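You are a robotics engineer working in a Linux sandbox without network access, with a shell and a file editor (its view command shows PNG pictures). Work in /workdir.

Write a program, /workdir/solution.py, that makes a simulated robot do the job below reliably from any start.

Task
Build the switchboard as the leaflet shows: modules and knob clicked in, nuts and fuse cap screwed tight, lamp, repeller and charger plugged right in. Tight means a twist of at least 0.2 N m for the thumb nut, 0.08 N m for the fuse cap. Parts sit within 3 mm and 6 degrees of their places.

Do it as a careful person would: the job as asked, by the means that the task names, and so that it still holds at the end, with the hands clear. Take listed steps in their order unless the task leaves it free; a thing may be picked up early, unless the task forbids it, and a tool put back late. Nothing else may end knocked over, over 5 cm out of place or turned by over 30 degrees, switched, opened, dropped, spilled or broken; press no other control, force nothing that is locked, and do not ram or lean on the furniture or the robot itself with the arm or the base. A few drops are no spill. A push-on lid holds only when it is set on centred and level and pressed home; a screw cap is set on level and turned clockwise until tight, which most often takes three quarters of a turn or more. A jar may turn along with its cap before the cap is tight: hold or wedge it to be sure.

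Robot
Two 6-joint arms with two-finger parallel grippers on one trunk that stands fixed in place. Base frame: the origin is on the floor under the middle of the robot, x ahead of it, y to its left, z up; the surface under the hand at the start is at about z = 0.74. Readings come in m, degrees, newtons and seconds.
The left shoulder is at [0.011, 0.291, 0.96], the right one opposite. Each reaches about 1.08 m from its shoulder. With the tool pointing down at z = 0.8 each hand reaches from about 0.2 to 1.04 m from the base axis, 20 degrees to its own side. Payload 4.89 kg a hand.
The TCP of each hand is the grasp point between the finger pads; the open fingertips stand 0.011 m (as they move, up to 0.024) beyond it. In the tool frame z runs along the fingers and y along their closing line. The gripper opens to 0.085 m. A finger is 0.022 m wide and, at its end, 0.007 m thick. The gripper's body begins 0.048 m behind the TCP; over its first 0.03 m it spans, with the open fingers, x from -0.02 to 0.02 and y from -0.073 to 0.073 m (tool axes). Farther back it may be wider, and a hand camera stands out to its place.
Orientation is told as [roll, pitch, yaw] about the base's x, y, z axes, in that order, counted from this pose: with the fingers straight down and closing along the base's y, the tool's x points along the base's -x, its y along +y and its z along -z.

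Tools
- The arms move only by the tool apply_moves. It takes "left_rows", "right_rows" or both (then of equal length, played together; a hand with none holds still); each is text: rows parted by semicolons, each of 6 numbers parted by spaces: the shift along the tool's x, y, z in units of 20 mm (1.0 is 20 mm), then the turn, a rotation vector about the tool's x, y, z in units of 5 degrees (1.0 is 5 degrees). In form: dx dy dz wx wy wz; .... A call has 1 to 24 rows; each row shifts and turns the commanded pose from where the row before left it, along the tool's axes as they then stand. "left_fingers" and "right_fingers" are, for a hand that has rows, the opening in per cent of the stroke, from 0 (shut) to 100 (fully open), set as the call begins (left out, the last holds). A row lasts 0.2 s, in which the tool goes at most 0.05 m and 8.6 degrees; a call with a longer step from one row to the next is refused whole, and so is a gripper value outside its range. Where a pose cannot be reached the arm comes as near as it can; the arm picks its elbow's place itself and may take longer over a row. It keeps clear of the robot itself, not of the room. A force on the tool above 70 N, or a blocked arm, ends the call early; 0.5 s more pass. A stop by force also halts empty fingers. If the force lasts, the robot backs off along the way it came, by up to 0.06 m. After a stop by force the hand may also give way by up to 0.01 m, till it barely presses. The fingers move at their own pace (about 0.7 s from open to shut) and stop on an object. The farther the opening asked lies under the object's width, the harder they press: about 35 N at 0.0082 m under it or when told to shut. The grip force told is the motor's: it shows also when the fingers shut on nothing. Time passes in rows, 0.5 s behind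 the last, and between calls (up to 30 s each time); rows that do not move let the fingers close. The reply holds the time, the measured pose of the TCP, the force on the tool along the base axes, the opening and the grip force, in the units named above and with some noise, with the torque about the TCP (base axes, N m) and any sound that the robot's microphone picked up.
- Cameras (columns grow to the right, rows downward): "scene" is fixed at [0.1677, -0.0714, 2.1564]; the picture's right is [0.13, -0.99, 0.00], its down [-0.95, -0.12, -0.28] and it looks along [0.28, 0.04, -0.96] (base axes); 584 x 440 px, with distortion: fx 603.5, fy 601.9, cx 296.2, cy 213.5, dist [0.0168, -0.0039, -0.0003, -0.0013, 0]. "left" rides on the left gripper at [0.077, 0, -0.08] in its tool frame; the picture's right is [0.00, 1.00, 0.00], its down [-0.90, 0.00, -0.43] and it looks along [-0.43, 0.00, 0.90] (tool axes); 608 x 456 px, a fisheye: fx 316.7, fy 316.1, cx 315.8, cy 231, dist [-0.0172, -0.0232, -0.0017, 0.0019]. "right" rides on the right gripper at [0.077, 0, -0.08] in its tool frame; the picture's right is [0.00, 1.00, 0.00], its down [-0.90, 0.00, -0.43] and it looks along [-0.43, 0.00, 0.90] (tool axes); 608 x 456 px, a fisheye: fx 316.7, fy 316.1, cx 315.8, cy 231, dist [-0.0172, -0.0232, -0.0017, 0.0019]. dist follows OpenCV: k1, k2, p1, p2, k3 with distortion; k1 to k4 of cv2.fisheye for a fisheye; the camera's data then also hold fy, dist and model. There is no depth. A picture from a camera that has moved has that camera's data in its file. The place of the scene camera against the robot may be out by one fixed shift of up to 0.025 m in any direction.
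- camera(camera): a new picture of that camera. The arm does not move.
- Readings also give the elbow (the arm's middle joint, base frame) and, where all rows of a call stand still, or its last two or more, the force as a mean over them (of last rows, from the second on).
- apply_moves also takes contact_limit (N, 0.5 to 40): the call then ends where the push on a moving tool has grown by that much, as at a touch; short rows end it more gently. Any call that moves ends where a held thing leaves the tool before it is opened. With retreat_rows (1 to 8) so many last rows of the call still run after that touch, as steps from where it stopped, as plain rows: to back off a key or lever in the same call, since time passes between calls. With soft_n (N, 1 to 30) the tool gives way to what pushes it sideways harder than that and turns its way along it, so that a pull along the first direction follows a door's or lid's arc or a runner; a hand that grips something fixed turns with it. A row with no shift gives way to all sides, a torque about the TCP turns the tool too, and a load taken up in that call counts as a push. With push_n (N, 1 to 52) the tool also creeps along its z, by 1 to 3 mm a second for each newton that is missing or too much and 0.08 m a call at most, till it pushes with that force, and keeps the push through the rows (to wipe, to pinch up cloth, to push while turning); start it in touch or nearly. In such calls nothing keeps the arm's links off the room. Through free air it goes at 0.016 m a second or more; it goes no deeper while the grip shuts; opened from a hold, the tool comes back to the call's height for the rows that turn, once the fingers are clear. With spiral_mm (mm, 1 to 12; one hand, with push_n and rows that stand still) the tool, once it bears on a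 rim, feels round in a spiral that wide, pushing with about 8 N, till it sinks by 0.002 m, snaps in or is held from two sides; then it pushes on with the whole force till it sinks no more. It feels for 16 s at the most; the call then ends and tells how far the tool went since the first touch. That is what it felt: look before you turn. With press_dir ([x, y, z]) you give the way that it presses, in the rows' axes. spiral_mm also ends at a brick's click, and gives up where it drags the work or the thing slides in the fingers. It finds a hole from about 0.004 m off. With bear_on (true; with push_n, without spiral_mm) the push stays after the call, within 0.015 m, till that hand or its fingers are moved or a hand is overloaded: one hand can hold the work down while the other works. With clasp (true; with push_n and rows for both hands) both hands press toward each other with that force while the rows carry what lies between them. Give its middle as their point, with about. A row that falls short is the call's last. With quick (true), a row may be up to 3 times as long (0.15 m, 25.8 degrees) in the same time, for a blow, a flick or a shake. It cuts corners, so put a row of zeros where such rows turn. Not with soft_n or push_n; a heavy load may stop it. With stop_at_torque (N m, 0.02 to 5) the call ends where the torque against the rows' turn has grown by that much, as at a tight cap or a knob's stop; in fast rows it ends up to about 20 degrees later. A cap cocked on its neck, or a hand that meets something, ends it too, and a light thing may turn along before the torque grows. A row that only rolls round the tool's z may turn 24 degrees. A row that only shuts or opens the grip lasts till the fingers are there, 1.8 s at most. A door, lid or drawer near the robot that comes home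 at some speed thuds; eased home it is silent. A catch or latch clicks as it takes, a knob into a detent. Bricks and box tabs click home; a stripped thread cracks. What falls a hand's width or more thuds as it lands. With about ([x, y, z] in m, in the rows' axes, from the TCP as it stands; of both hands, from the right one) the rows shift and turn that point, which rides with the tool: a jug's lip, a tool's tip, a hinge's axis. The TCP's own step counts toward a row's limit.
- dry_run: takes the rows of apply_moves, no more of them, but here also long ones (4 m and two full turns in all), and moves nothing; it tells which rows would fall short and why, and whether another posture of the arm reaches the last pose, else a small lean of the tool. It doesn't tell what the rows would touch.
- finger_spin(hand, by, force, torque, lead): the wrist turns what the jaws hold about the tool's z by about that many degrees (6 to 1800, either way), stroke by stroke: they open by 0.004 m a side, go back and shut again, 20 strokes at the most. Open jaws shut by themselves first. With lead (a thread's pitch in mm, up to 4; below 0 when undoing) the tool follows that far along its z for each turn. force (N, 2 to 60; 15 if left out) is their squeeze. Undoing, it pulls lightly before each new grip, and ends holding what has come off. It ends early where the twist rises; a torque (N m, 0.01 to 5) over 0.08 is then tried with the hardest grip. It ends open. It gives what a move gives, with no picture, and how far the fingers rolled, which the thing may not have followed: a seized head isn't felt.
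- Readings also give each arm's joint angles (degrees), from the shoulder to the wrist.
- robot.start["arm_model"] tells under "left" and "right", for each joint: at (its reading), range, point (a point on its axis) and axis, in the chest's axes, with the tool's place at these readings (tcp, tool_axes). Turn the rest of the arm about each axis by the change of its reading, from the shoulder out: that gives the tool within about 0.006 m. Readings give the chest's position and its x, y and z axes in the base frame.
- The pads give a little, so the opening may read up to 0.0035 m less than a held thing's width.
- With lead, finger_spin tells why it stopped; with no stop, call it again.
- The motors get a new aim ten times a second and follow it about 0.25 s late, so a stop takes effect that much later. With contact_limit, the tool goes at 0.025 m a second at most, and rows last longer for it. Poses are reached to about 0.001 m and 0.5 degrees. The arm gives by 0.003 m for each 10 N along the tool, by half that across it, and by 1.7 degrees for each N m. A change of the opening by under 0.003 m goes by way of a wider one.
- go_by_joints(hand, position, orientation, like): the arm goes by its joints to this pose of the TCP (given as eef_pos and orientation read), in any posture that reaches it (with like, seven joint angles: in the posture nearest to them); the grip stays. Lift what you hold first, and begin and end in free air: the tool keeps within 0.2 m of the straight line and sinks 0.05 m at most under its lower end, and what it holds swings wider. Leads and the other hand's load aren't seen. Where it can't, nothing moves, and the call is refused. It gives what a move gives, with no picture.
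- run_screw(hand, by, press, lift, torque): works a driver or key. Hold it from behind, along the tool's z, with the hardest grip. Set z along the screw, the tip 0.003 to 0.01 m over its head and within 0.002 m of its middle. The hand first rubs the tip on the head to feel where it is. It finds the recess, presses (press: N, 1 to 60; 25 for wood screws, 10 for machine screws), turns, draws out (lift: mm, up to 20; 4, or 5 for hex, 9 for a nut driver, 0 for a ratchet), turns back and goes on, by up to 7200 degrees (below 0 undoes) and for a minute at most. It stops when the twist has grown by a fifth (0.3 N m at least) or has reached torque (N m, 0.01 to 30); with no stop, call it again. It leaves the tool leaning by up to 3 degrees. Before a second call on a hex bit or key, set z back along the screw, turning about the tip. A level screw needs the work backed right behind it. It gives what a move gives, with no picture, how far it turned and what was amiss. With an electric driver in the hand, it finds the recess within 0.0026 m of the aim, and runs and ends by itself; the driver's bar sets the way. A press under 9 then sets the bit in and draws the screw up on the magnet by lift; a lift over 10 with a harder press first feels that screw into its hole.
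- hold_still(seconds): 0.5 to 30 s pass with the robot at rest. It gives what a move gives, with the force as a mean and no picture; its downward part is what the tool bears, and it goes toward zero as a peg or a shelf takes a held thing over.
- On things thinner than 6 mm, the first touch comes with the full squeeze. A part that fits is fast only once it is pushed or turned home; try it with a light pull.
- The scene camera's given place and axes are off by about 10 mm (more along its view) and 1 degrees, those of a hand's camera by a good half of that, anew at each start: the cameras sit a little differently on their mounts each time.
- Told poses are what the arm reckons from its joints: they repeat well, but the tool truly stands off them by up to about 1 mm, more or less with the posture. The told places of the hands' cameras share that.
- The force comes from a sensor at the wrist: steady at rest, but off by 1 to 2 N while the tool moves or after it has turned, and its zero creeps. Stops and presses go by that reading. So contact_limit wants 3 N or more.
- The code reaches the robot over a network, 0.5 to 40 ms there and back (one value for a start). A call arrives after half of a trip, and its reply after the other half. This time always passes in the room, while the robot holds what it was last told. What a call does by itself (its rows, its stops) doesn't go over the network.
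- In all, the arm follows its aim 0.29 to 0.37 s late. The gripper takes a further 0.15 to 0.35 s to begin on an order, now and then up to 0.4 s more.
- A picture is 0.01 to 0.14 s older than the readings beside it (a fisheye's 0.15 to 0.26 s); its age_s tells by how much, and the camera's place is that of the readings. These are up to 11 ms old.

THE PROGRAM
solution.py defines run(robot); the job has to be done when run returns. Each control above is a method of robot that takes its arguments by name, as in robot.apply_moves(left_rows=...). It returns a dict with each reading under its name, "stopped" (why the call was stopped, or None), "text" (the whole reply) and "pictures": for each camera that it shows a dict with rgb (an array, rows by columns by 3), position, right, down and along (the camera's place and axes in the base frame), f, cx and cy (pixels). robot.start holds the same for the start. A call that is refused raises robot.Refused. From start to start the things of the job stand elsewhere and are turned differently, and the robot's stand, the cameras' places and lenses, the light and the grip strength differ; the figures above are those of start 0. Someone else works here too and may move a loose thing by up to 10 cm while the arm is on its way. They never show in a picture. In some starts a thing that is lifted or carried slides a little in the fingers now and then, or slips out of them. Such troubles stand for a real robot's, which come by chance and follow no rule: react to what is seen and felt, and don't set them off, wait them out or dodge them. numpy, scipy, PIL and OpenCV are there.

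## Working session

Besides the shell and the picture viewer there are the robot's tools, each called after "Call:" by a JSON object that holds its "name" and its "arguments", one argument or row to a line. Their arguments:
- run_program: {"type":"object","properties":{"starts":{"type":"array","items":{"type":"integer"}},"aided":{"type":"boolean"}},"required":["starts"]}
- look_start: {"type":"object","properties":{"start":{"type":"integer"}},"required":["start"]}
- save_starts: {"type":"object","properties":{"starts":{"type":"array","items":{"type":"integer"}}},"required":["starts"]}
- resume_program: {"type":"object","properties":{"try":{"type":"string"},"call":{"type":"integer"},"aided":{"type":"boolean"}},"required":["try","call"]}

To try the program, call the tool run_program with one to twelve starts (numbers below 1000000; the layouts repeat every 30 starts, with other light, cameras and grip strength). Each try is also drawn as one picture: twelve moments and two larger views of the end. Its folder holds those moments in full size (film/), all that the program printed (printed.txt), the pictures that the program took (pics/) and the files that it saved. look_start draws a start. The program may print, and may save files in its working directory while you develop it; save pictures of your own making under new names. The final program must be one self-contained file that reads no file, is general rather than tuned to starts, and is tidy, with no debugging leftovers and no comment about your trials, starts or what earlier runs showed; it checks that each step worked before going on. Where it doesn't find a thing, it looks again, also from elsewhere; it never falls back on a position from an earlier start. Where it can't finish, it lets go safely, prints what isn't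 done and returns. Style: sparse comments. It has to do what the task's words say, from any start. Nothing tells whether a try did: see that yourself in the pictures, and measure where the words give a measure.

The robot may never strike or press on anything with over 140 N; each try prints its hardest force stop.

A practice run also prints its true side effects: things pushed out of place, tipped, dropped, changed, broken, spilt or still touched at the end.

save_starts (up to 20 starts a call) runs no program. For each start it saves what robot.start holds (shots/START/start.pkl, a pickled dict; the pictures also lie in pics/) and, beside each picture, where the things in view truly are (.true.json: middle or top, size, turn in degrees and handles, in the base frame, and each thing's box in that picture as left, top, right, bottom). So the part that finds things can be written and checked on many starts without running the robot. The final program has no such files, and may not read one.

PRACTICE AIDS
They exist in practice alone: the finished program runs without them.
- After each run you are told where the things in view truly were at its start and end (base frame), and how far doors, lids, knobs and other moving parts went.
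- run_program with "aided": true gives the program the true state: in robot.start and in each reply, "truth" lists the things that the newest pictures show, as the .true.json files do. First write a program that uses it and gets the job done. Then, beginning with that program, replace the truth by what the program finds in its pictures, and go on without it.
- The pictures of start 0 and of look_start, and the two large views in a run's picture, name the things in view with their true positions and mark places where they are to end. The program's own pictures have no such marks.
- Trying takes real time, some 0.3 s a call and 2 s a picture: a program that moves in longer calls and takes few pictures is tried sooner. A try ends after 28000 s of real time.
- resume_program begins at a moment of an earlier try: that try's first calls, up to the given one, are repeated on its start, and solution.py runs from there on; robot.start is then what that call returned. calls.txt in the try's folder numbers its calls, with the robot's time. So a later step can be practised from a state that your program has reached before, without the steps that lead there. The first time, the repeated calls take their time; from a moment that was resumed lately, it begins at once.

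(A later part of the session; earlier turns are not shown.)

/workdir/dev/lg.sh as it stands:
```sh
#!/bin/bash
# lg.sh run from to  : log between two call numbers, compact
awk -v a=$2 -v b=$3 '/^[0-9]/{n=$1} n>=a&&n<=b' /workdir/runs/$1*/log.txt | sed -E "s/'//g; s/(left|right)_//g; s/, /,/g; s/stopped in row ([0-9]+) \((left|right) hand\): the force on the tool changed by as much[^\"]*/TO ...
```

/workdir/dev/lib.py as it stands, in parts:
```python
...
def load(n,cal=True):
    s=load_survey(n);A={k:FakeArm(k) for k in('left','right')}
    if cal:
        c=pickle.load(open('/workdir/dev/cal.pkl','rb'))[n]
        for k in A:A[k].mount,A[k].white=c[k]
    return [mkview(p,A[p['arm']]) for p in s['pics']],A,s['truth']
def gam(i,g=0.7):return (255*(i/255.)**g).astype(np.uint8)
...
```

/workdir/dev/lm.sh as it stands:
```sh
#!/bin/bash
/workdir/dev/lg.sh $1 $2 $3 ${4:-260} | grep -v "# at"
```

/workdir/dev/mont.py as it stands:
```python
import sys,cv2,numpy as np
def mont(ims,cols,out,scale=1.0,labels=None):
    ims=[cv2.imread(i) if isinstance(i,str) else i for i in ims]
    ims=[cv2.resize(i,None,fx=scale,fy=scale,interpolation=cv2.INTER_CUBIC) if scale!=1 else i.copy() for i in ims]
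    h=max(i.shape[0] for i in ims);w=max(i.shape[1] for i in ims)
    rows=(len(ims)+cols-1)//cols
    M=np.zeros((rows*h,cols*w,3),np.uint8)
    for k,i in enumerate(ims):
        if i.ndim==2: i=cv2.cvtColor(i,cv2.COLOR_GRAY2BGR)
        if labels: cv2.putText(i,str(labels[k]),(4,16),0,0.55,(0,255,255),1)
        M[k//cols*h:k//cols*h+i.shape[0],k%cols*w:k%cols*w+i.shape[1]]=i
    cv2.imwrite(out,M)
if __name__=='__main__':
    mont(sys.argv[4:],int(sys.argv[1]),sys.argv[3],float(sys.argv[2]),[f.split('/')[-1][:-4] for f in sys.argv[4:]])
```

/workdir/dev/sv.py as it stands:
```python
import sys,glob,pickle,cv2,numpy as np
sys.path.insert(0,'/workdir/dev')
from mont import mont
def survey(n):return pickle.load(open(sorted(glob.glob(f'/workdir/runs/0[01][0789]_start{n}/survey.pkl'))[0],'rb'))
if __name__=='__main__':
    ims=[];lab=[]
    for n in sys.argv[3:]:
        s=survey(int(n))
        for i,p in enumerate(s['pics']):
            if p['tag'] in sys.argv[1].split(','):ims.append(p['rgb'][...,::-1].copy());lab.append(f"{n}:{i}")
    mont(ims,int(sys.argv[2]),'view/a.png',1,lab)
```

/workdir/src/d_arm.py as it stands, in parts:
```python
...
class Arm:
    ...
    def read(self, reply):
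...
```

View /workdir/view/a.png

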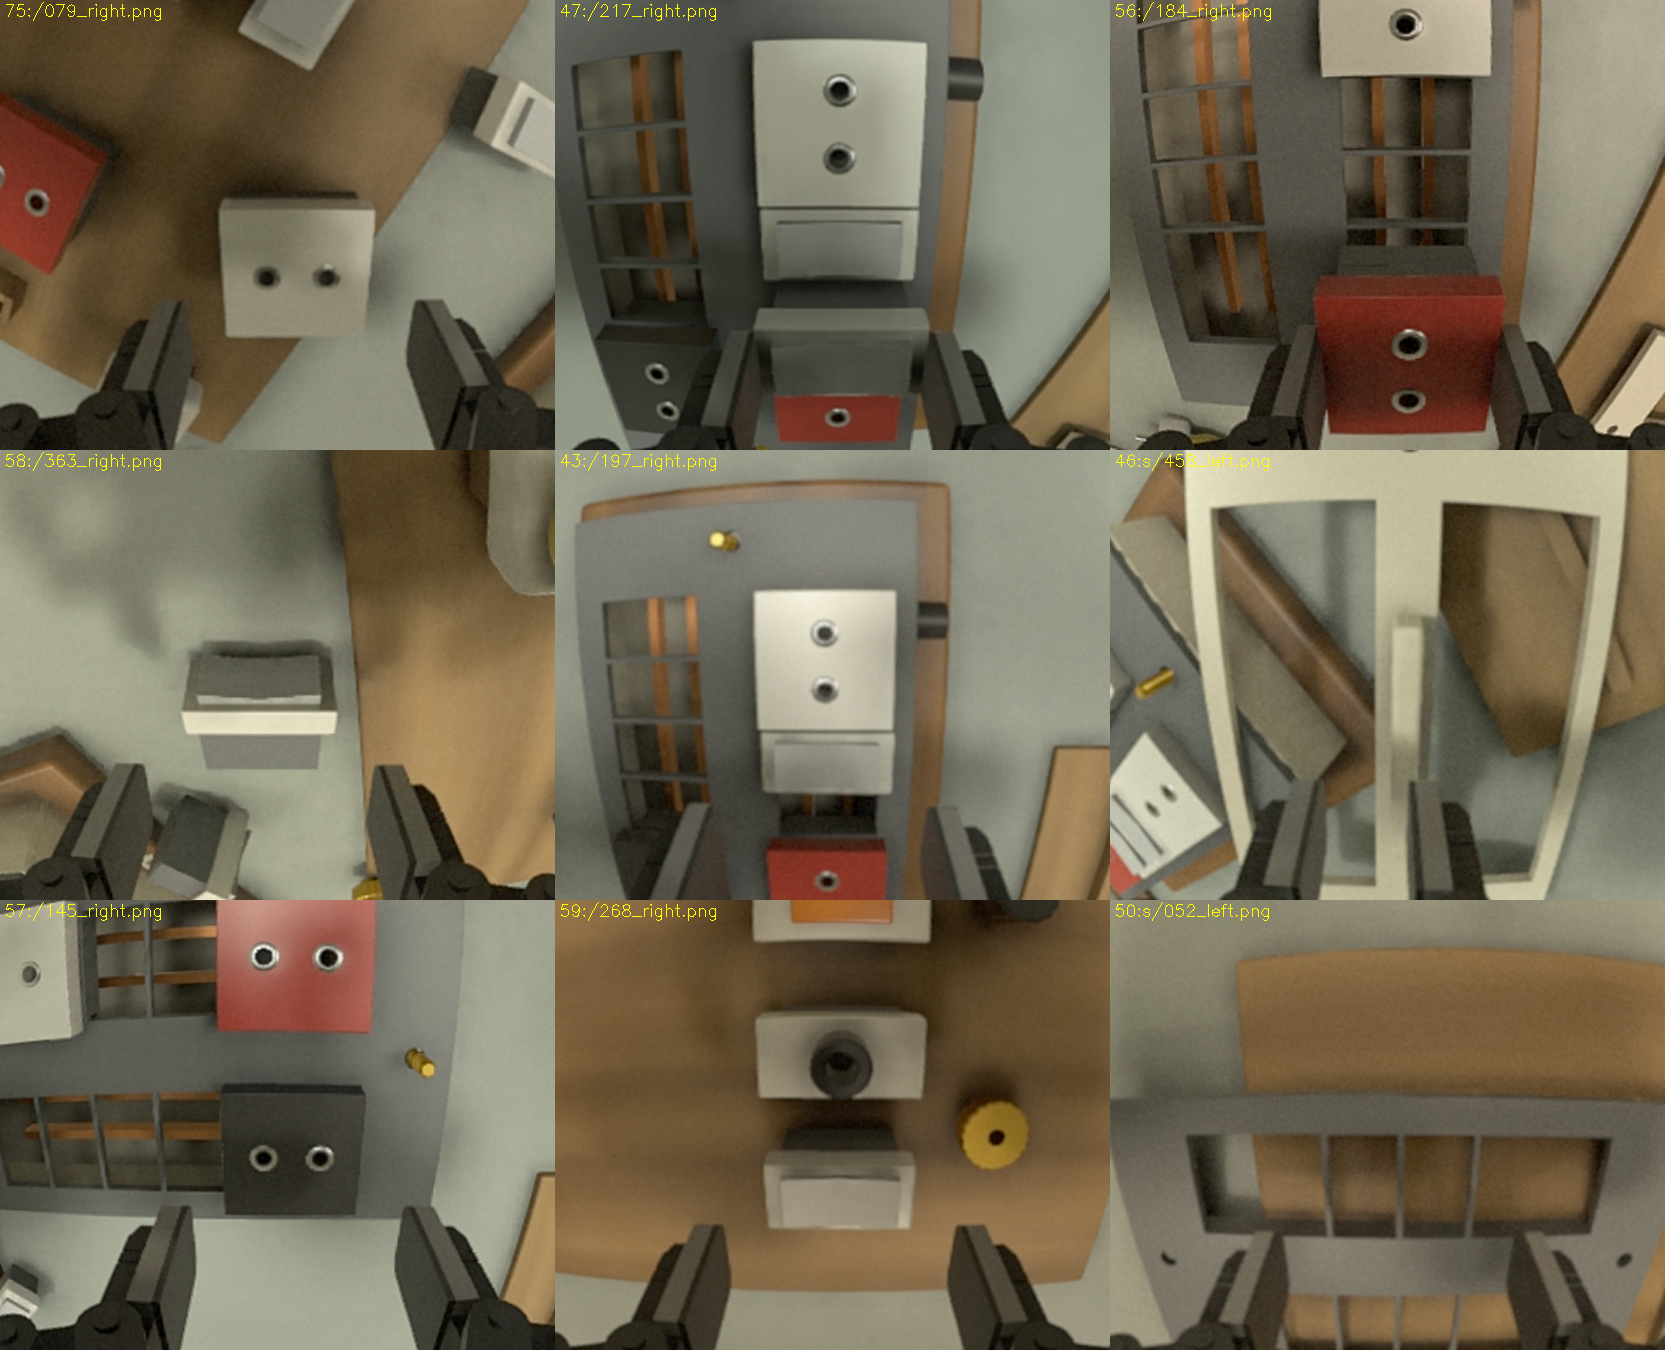

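```bash
cd /workdir && cat > dev/raw.py <<'E'
"""raw.py cols scale RUN_startS:call ...  the raw pictures nearest to these calls"""
from lib import *
import re
def rawpic(run,n):
    L=[(int(m[1]),int(m[2])) for m in re.finditer(r'^(\d+) camera .* pic (\d+)',open(f'/workdir/runs/{run}/log.txt').read(),re.M)]
    c,i=min(L,key=lambda l:abs(l[0]-n));F=sorted(glob.glob(f'/workdir/runs/{run}/pics/*.png'),key=lambda f:int(f.split('/')[-1].split('_')[0]))[3:]
    return cv2.imread(F[i]),c
if __name__=='__main__':
    ims=[];lab=[]
    for a in sys.argv[3:]:
        r,n=a.split(':');im,c=rawpic(r,int(n));ims.append(gam(im)[90:350,150:480]);lab.append(f'{r[9:]}:{c}')
    mont(ims,int(sys.argv[1]),'view/a.png',float(sys.argv[2]),lab)
E
python dev/raw.py 4 1.2 029_start75:79 029_start47:216 029_start56:183 029_start58:362 029_start43:195 029_start46:458 029_start57:141 029_start59:273 029_start50:57 029_start53:448 029_start53:658 029_start59:221; dev/lm.sh 029_start43 191 232 200 | cut -c1-200
```

```text
191 pic 54
# EVENT review 548.5 -127.7 747.9 -> 22 things
192 t386 r {fingers: 100.0,rows: 15} p[ 663.4 -214.4 857.1] o[0.0,-4.6,64.5] F[-2.1,1.1,-0.3] M[-0.16,-0.27,-0.04] w84.7 g0.1 
193 pic 55
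194 t390 r {fingers: 100.0,rows: 16} p[ 657.9 -197.4 857.2] o[-0.2,-4.5,-25.2] F[0.4,-0.9,0.6] M[0.13,0.05,0.04] w84.7 g0.1 
195 pic 56
# refine study switch [55,56] 0.4 0.8 0.4 0.7 -0.5 0.3 s0.65 l0.80
# study switch 668.0 -202.7 747.8 -0.0 -0.0 92.0
# plan None
# plan (cost 0.00 lean 0 w23 slack 6/3,0.0 0.0 48.1 180.0 0.0 90.0,430.1 -336.1 740.0 0.0 0.0 90.0)
# EVENT detour switch
196 t396 r {fingers: 41.03,rows: 8} p[ 667.8 -202.5 831. ] o[-0.1,0.0,1.8] F[-0.2,-0.1,-0.2] M[0.01,-0.02,0.03] w35.3 g0.1 
197 pic 57
# refine grip switch [57] 0.2 -0.2 -0.3 -0.4 -0.1 -0.2 s0.81 l0.77
# refine grip switch [55,56,57,57] 0.2 -0.2 -0.2 -0.4 -0.2 -0.1 s0.73 l0.79
198 t397 r {soft_n: 30,rows: 1} p[ 667.8 -202.5 831.1] o[-0.1,0.0,1.7] F[-0.3,-0.2,-0.1] M[0.02,-0.05,0.0] w35.3 g0.0 
199 t398 r {soft_n: 30,rows: 3} p[ 667.7 -202.5 823.4] o[-0.1,0.0,2.3] F[0.2,0.0,0.4] M[0.01,0.04,0.0] w35.3 g0.1 
200 t400 r {soft_n: 30,rows: 2} p[ 668.7 -202.2 823.4] o[0.4,0.2,1.7] F[0.0,0.2,-0.5] M[-0.05,0.0,-0.01] w35.3 g0.1 
201 t401 r {contact_limit: 6,rows: 2} p[ 668.7 -203.1 796.1] o[-0.1,0.0,1.7] F[0.1,-0.3,0.6] M[0.06,0.02,0.01] w35.3 g0.0 
202 t403 r {fingers: 0.0,rows: 3} p[ 668.7 -203.1 796.1] o[-0.1,0.0,1.7] F[0.3,-0.2,0.6] M[0.04,0.05,0.01] w23.1 g24.5 
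203 t405 r {rows: 4} p[ 668.1 -203.5 825.8] o[-0.1,0.1,1.7] F[0.0,-0.3,-0.5] M[0.05,-0.01,-0.03] w23.1 g25.0 
204 t409 r {rows: 18} p[ 430.8 -336.4 802.8] o[0.0,-0.1,0.4] F[0.2,-0.2,0.0] M[0.06,0.02,0.0] w23.1 g25.1 
205 t411 r {contact_limit: 3.5,rows: 8} p[ 431.5 -336.3 787.9] o[0.0,-0.1,0.4] F[0.0,0.4,0.8] M[-0.03,-0.02,0.0] w23.1 g24.5 ["TOUCH8"]
206 t413 r {fingers: 34.11,rows: 3} p[ 431.5 -336.3 788. ] o[0.0,-0.1,0.4] F[-0.3,-0.1,0.0] M[0.02,-0.03,0.01] w29.0 g0.1 
207 t414 r {soft_n: 30,rows: 1} p[ 431.4 -336.3 788. ] o[0.0,-0.1,0.4] F[-0.3,0.1,-0.3] M[-0.01,-0.04,0.0] w29.0 g0.1 
208 t416 r {rows: 7} p[ 430.8 -336.4 843. ] o[0.0,-0.1,0.4] F[-0.1,0.2,-0.3] M[-0.03,-0.01,-0.04] w29.0 g0.1 
# STEP 5 switch
209 t420 r {fingers: 100.0,rows: 12} p[ 424.2 -346.3 849.2] o[-0.1,-4.7,57.5] F[-1.0,1.2,-0.7] M[-0.16,-0.13,-0.06] w84.7 g0.1 
210 pic 58
211 t424 r {fingers: 100.0,rows: 16} p[ 421. -329.8 849. ] o[0.2,-4.5,-32.0] F[1.0,-0.1,0.7] M[0.03,0.14,0.0] w84.7 g0.1 
212 pic 59
# refine study switch [58,59] -0.1 0.4 0.4 -0.2 -0.2 -0.4 s0.64 l0.74
# study switch 430.5 -336.5 739.8 -0.0 -0.0 90.0
# plan None
# plan (cost 0.00 lean 0 w23 slack 6/3,0.0 0.0 48.1 180.0 0.0 90.0,430.1 -336.1 740.0 0.0 0.0 90.0)
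# EVENT detour switch
213 t429 r {fingers: 41.03,rows: 9} p[ 430.5 -337. 822.7] o[-0.2,-0.1,-0.4] F[0.2,0.0,-0.1] M[0.01,0.04,0.02] w35.3 g0.1 
214 pic 60
# refine grip switch [60] -0.2 -0.4 -0.5 -0.3 0.3 -0.4 s0.63 l0.61
# refine grip switch [58,59,60,60] 0.0 -0.2 -0.3 -0.3 -0.1 -0.2 s0.64 l0.68
215 t430 r {soft_n: 30,rows: 1} p[ 430.5 -337. 822.7] o[-0.2,-0.1,-0.4] F[0.5,-0.1,0.1] M[0.0,0.07,-0.01] w35.3 g0.0 
216 t431 r {soft_n: 30,rows: 3} p[ 430.6 -335.9 815.4] o[-0.2,-0.1,0.1] F[-0.9,0.0,0.0] M[-0.01,-0.11,0.0] w35.3 g0.1 
217 t432 r {soft_n: 30,rows: 2} p[ 431.1 -336.7 815.4] o[0.3,0.1,-0.4] F[0.2,0.2,0.5] M[-0.04,0.0,-0.03] w35.7 g0.0 
218 t434 r {contact_limit: 6,rows: 2} p[ 430.4 -336.9 788.5] o[-0.2,0.0,-0.4] F[-0.1,-0.2,-0.3] M[0.03,0.01,0.03] w35.3 g0.0 
219 t436 r {fingers: 0.0,rows: 3} p[ 429.9 -336.3 788.5] o[-0.2,-0.1,-0.4] F[0.3,-0.3,0.2] M[0.07,0.04,0.03] w22.7 g24.7 
220 t437 r {rows: 4} p[ 430.2 -335.9 817.9] o[-0.2,0.0,-0.4] F[0.1,-0.4,-0.9] M[0.06,0.03,-0.02] w22.7 g25.0 
221 t440 r {rows: 9} p[ 429.6 -337. 803.7] o[0.0,0.3,0.1] F[0.3,-0.1,-0.5] M[0.03,0.06,0.03] w22.7 g24.7 
222 t442 r {contact_limit: 3.5,rows: 8} p[ 430.2 -337. 788.6] o[0.0,0.3,0.1] F[0.2,-0.1,0.5] M[0.03,-0.02,-0.02] w22.7 g24.7 ["TOUCH8"]
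223 t444 r {fingers: 33.65,rows: 3} p[ 429.8 -336.3 788.6] o[0.0,0.3,0.1] F[0.0,-0.3,0.2] M[0.04,-0.02,-0.02] w29.0 g0.0 
224 t445 r {soft_n: 30,rows: 1} p[ 429.8 -336.3 788.6] o[0.0,0.3,0.1] F[-0.2,-0.1,0.1] M[0.01,-0.02,-0.01] w29.0 g0.0 
225 t447 r {rows: 7} p[ 429. -336.7 844.1] o[0.0,0.3,0.1] F[-0.5,0.0,-0.7] M[-0.01,-0.04,0.0] w29.0 g0.0 
# STEP 5 switch
226 t450 r {fingers: 100.0,rows: 12} p[ 425.3 -346.8 848.7] o[0.0,-4.6,57.7] F[-0.7,1.0,-1.0] M[-0.15,-0.1,-0.04] w85.1 g0.1 
227 pic 61
228 t454 r {fingers: 100.0,rows: 16} p[ 420.1 -330.5 848.7] o[-0.1,-4.6,-32.3] F[1.3,-0.5,-0.4] M[0.06,0.18,-0.01] w85.1 g0.1 
229 pic 62
# refine study switch [61,62] 0.4 0.2 0.3 -0.5 0.0 -0.2 s0.66 l0.75
# study switch 430.4 -336.6 739.8 -0.0 0.0 89.9
# plan None
# plan (cost 0.11 lean 0 w46 slack 6/3,0.0 0.0 45.7 180.0 0.0 -0.0,430.1 -336.1 740.0 0.0 0.0 180.0)
# EVENT detour switch
230 t460 r {fingers: 68.0,rows: 12} p[ 430.3 -336.9 821. ] o[0.2,0.2,-90.1] F[2.8,-1.8,0.5] M[0.24,0.41,0.05] w58.4 g0.1 
231 pic 63
# refine grip switch [63] -0.1 -0.0 -0.0 -0.2 0.4 0.2 s0.76 l0.72
# refine grip switch [61,62,63,63] -0.1 -0.0 -0.0 -0.1 0.3 0.1 s0.71 l0.74
232 t461 r {soft_n: 30,rows: 1} p[ 430.3 -336.9 821.1] o[0.2,0.2,-90.1] F[0.0,0.1,0.3] M[-0.01,0.01,0.0] w58.4 g0.0 
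```

View /workdir/view/a.png

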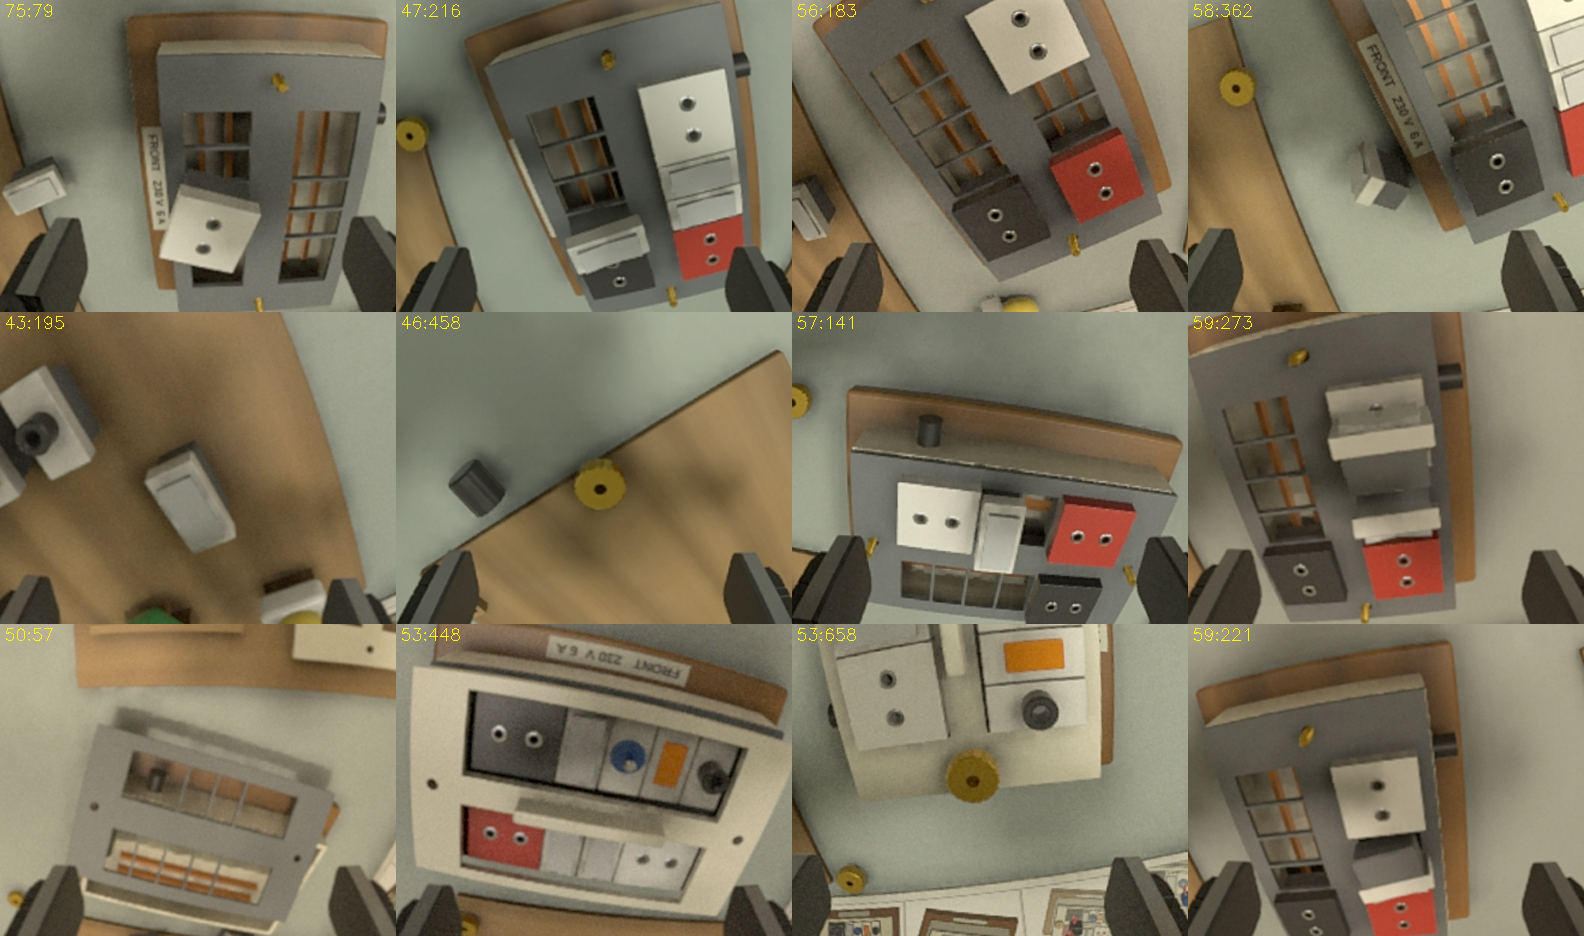

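```bash
cd /workdir && python - <<'E'
import glob,re
for f in sorted(glob.glob('runs/02[2-9]*/log.txt')):
    L=open(f).read().split('\n')
    for i,l in enumerate(L):
        if 'slipped out' in l and 'EVENT' in l and not any('DROP' in x for x in L[i-6:i]):
            print(f.split('/')[1],l[8:])
            for x in [x for x in L[i-8:i] if x[:1].isdigit()][-3:]:
                print('    ',re.sub(r"F\[.*?\] M\[.*?\] ",'',x)[:230])
E
python - <<'E'
import json,glob
t=json.load(open(glob.glob('/workdir/shots/1/pics/*right.true.json')[0]))
print(json.dumps(t if isinstance(t,list) else t)[:900])
E
```

```text
024_start11 TROUBLE the grid slipped out
     44 t105 l  {'contact_limit': 6, 'left_rows': 2} p[496.5 313.3 776.6] o[-3.6, -2.7, 49.6] w62.3 g0.1 
     45 t106 l  {'left_fingers': 0.0, 'left_rows': 3} p[496.4 313.4 776.6] o[-3.6, -2.7, 49.6] w50.2 g37.4 
     46 t108 l  {'left_rows': 4} p[496.2 313.1 806.7] o[-3.7, -2.8, 49.6] w0.0 g28.3 ['stopped in row 4 (left hand): the held thing left the tool; the commanded pose is now the measured one']
024_start11 TROUBLE the cover slipped out
     315 t640 l  {'left_fingers': 0.0, 'left_rows': 3} p[774.2 319.3 798.1] o[0.1, 0.2, 78.0] w8.0 g37.5 
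     316 t641 l  {'left_rows': 4} p[774.3 319.3 828.2] o[0.1, 0.2, 78.0] w8.0 g37.7 
     317 t643 l  {'left_rows': 18} p[764.7 191.3 895.2] o[0.2, 0.3, 51.0] w0.0 g30.9 ['heard: thud', 'stopped in row 10 (left hand): the held thing left the tool; the commanded pose is now the measured one']
024_start4 TROUBLE the cover slipped out
     300 t608 l  {'contact_limit': 6, 'left_rows': 2} p[714.6 347.5 798. ] o[-0.1, -0.2, 85.5] w20.4 g0.1 
     301 t610 l  {'left_fingers': 0.0, 'left_rows': 3} p[714.6 347.5 797.9] o[-0.1, -0.2, 85.0] w8.2 g22.0 
     302 t611 l  {'left_rows': 4} p[714.4 347.4 828.4] o[-0.1, -0.2, 85.0] w0.0 g16.3 
026_start0 TROUBLE the cover slipped out
     312 t620 l  {'left_fingers': 0.0, 'left_rows': 3} p[704.4 382.9 798.3] o[0.2, -0.2, -80.2] w8.1 g34.8 
     313 t621 l  {'left_rows': 4} p[704.  382.9 828.2] o[0.1, -0.2, -80.2] w8.1 g34.5 
     314 t625 l  {'left_rows': 22} p[523.3 121.1 895.3] o[0.1, -0.2, -61.1] w0.0 g27.0 ['heard: thud', 'stopped in row 16 (left hand): the held thing left the tool; the commanded pose is now the measured one']
026_start0 TROUBLE the thumb nut slipped out
     390 t927 r  {'right_fingers': 0.0, 'right_rows': 3} p[ 456.  -199.5  770.9] o[-0.3, 0.0, 30.0] w25.7 g35.2 
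     391 t929 r  {'right_rows': 4} p[ 456.1 -199.3  801. ] o[-0.3, 0.0, 30.0] w25.7 g35.0 
     392 t931 r  {'right_rows': 17} p[ 442.7 -108.2  861.7] o[-0.2, 0.1, 31.3] w0.0 g28.7 ['stopped in row 8 (right hand): the held thing left the tool; the commanded pose is now the measured one']
029_start46 TROUBLE the cover slipped out
     365 t723 l  {'contact_limit': 6, 'left_rows': 2} p[786.2 265.8 783.3] o[0.6, 3.8, 3.0] w19.6 g0.2 
     366 t725 l  {'left_fingers': 0.0, 'left_rows': 3} p[786.2 265.9 783.2] o[0.6, 3.8, 3.0] w8.0 g32.5 
     367 t727 l  {'left_rows': 4} p[786.2 266.  812.8] o[0.6, 3.8, 3.0] w0.0 g26.9 ['stopped in row 4 (left hand): the held thing left the tool; the commanded pose is now the measured one']
029_start47 TROUBLE the red socket slipped out
     89 t175 r  {'contact_limit': 6, 'right_rows': 2} p[ 688.8 -245.7  793.6] o[-0.5, 0.1, -0.3] w59.3 g0.1 
     90 t177 r  {'right_fingers': 0.0, 'right_rows': 3} p[ 688.7 -245.7  793.8] o[-0.5, 0.1, -0.3] w47.3 g40.6 
     91 t179 r  {'right_rows': 4} p[ 688.7 -245.6  823.3] o[-0.5, 0.1, -0.3] w0.0 g29.2 ['stopped in row 4 (right hand): the held thing left the tool; the commanded pose is now the measured one']
029_start61 TROUBLE the thumb nut slipped out
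     441 t987 r  {'contact_limit': 6, 'right_rows': 2} p[ 424.4 -244.4  770.1] o[-0.2, 0.3, 0.1] w36.7 g0.0 
     442 t989 r  {'right_fingers': 0.0, 'right_rows': 3} p[ 424.4 -244.5  770.1] o[-0.1, 0.3, 0.1] w25.9 g43.8 
     443 t990 r  {'right_rows': 4} p[ 425.  -244.1  799.7] o[-0.1, 0.2, 0.1] w0.0 g35.5 
{"time_s": 0.0, "things": [{"name": "surface box", "centre": [0.589, -0.057, 0.777], "size": [0.244, 0.176, 0.075], "yaw": 94.0, "tilt": 0, "foot_top_z": [0.74, 0.815], "box": [475, 209, 590, 312]}, {"name": "module grid", "centre": [0.484, 0.279, 0.755], "size": [0.208, 0.13, 0.014], "yaw": 14.0, "tilt": 4, "foot_top_z": [0.741, 0.769], "box": [609, 160, 647, 262]}, {"name": "cover plate", "centre": [0.725, 0.235, 0.772], "size": [0.208, 0.13, 0.022], "yaw": -90.0, "tilt": 0, "foot_top_z": [0.761, 0.783], "box": [561, 278, 621, 331]}, {"name": "cartridge fuse", "centre": [0.49, -0.497, 0.76], "size": [0.006, 0.006, 0.025], "yaw": -89.0, "tilt": 0, "foot_top_z": [0.748, 0.773]}, {"name": "socket module", "centre": [0.695, -0.237, 0.764], "size": [0.047, 0.046, 0.033], "yaw": 107.0, "tilt": 0, "foot_top_z": [0.748, 0.781]}, {"name": "switch module", "centre": [0.531, -0.209, 0.751], "size
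```

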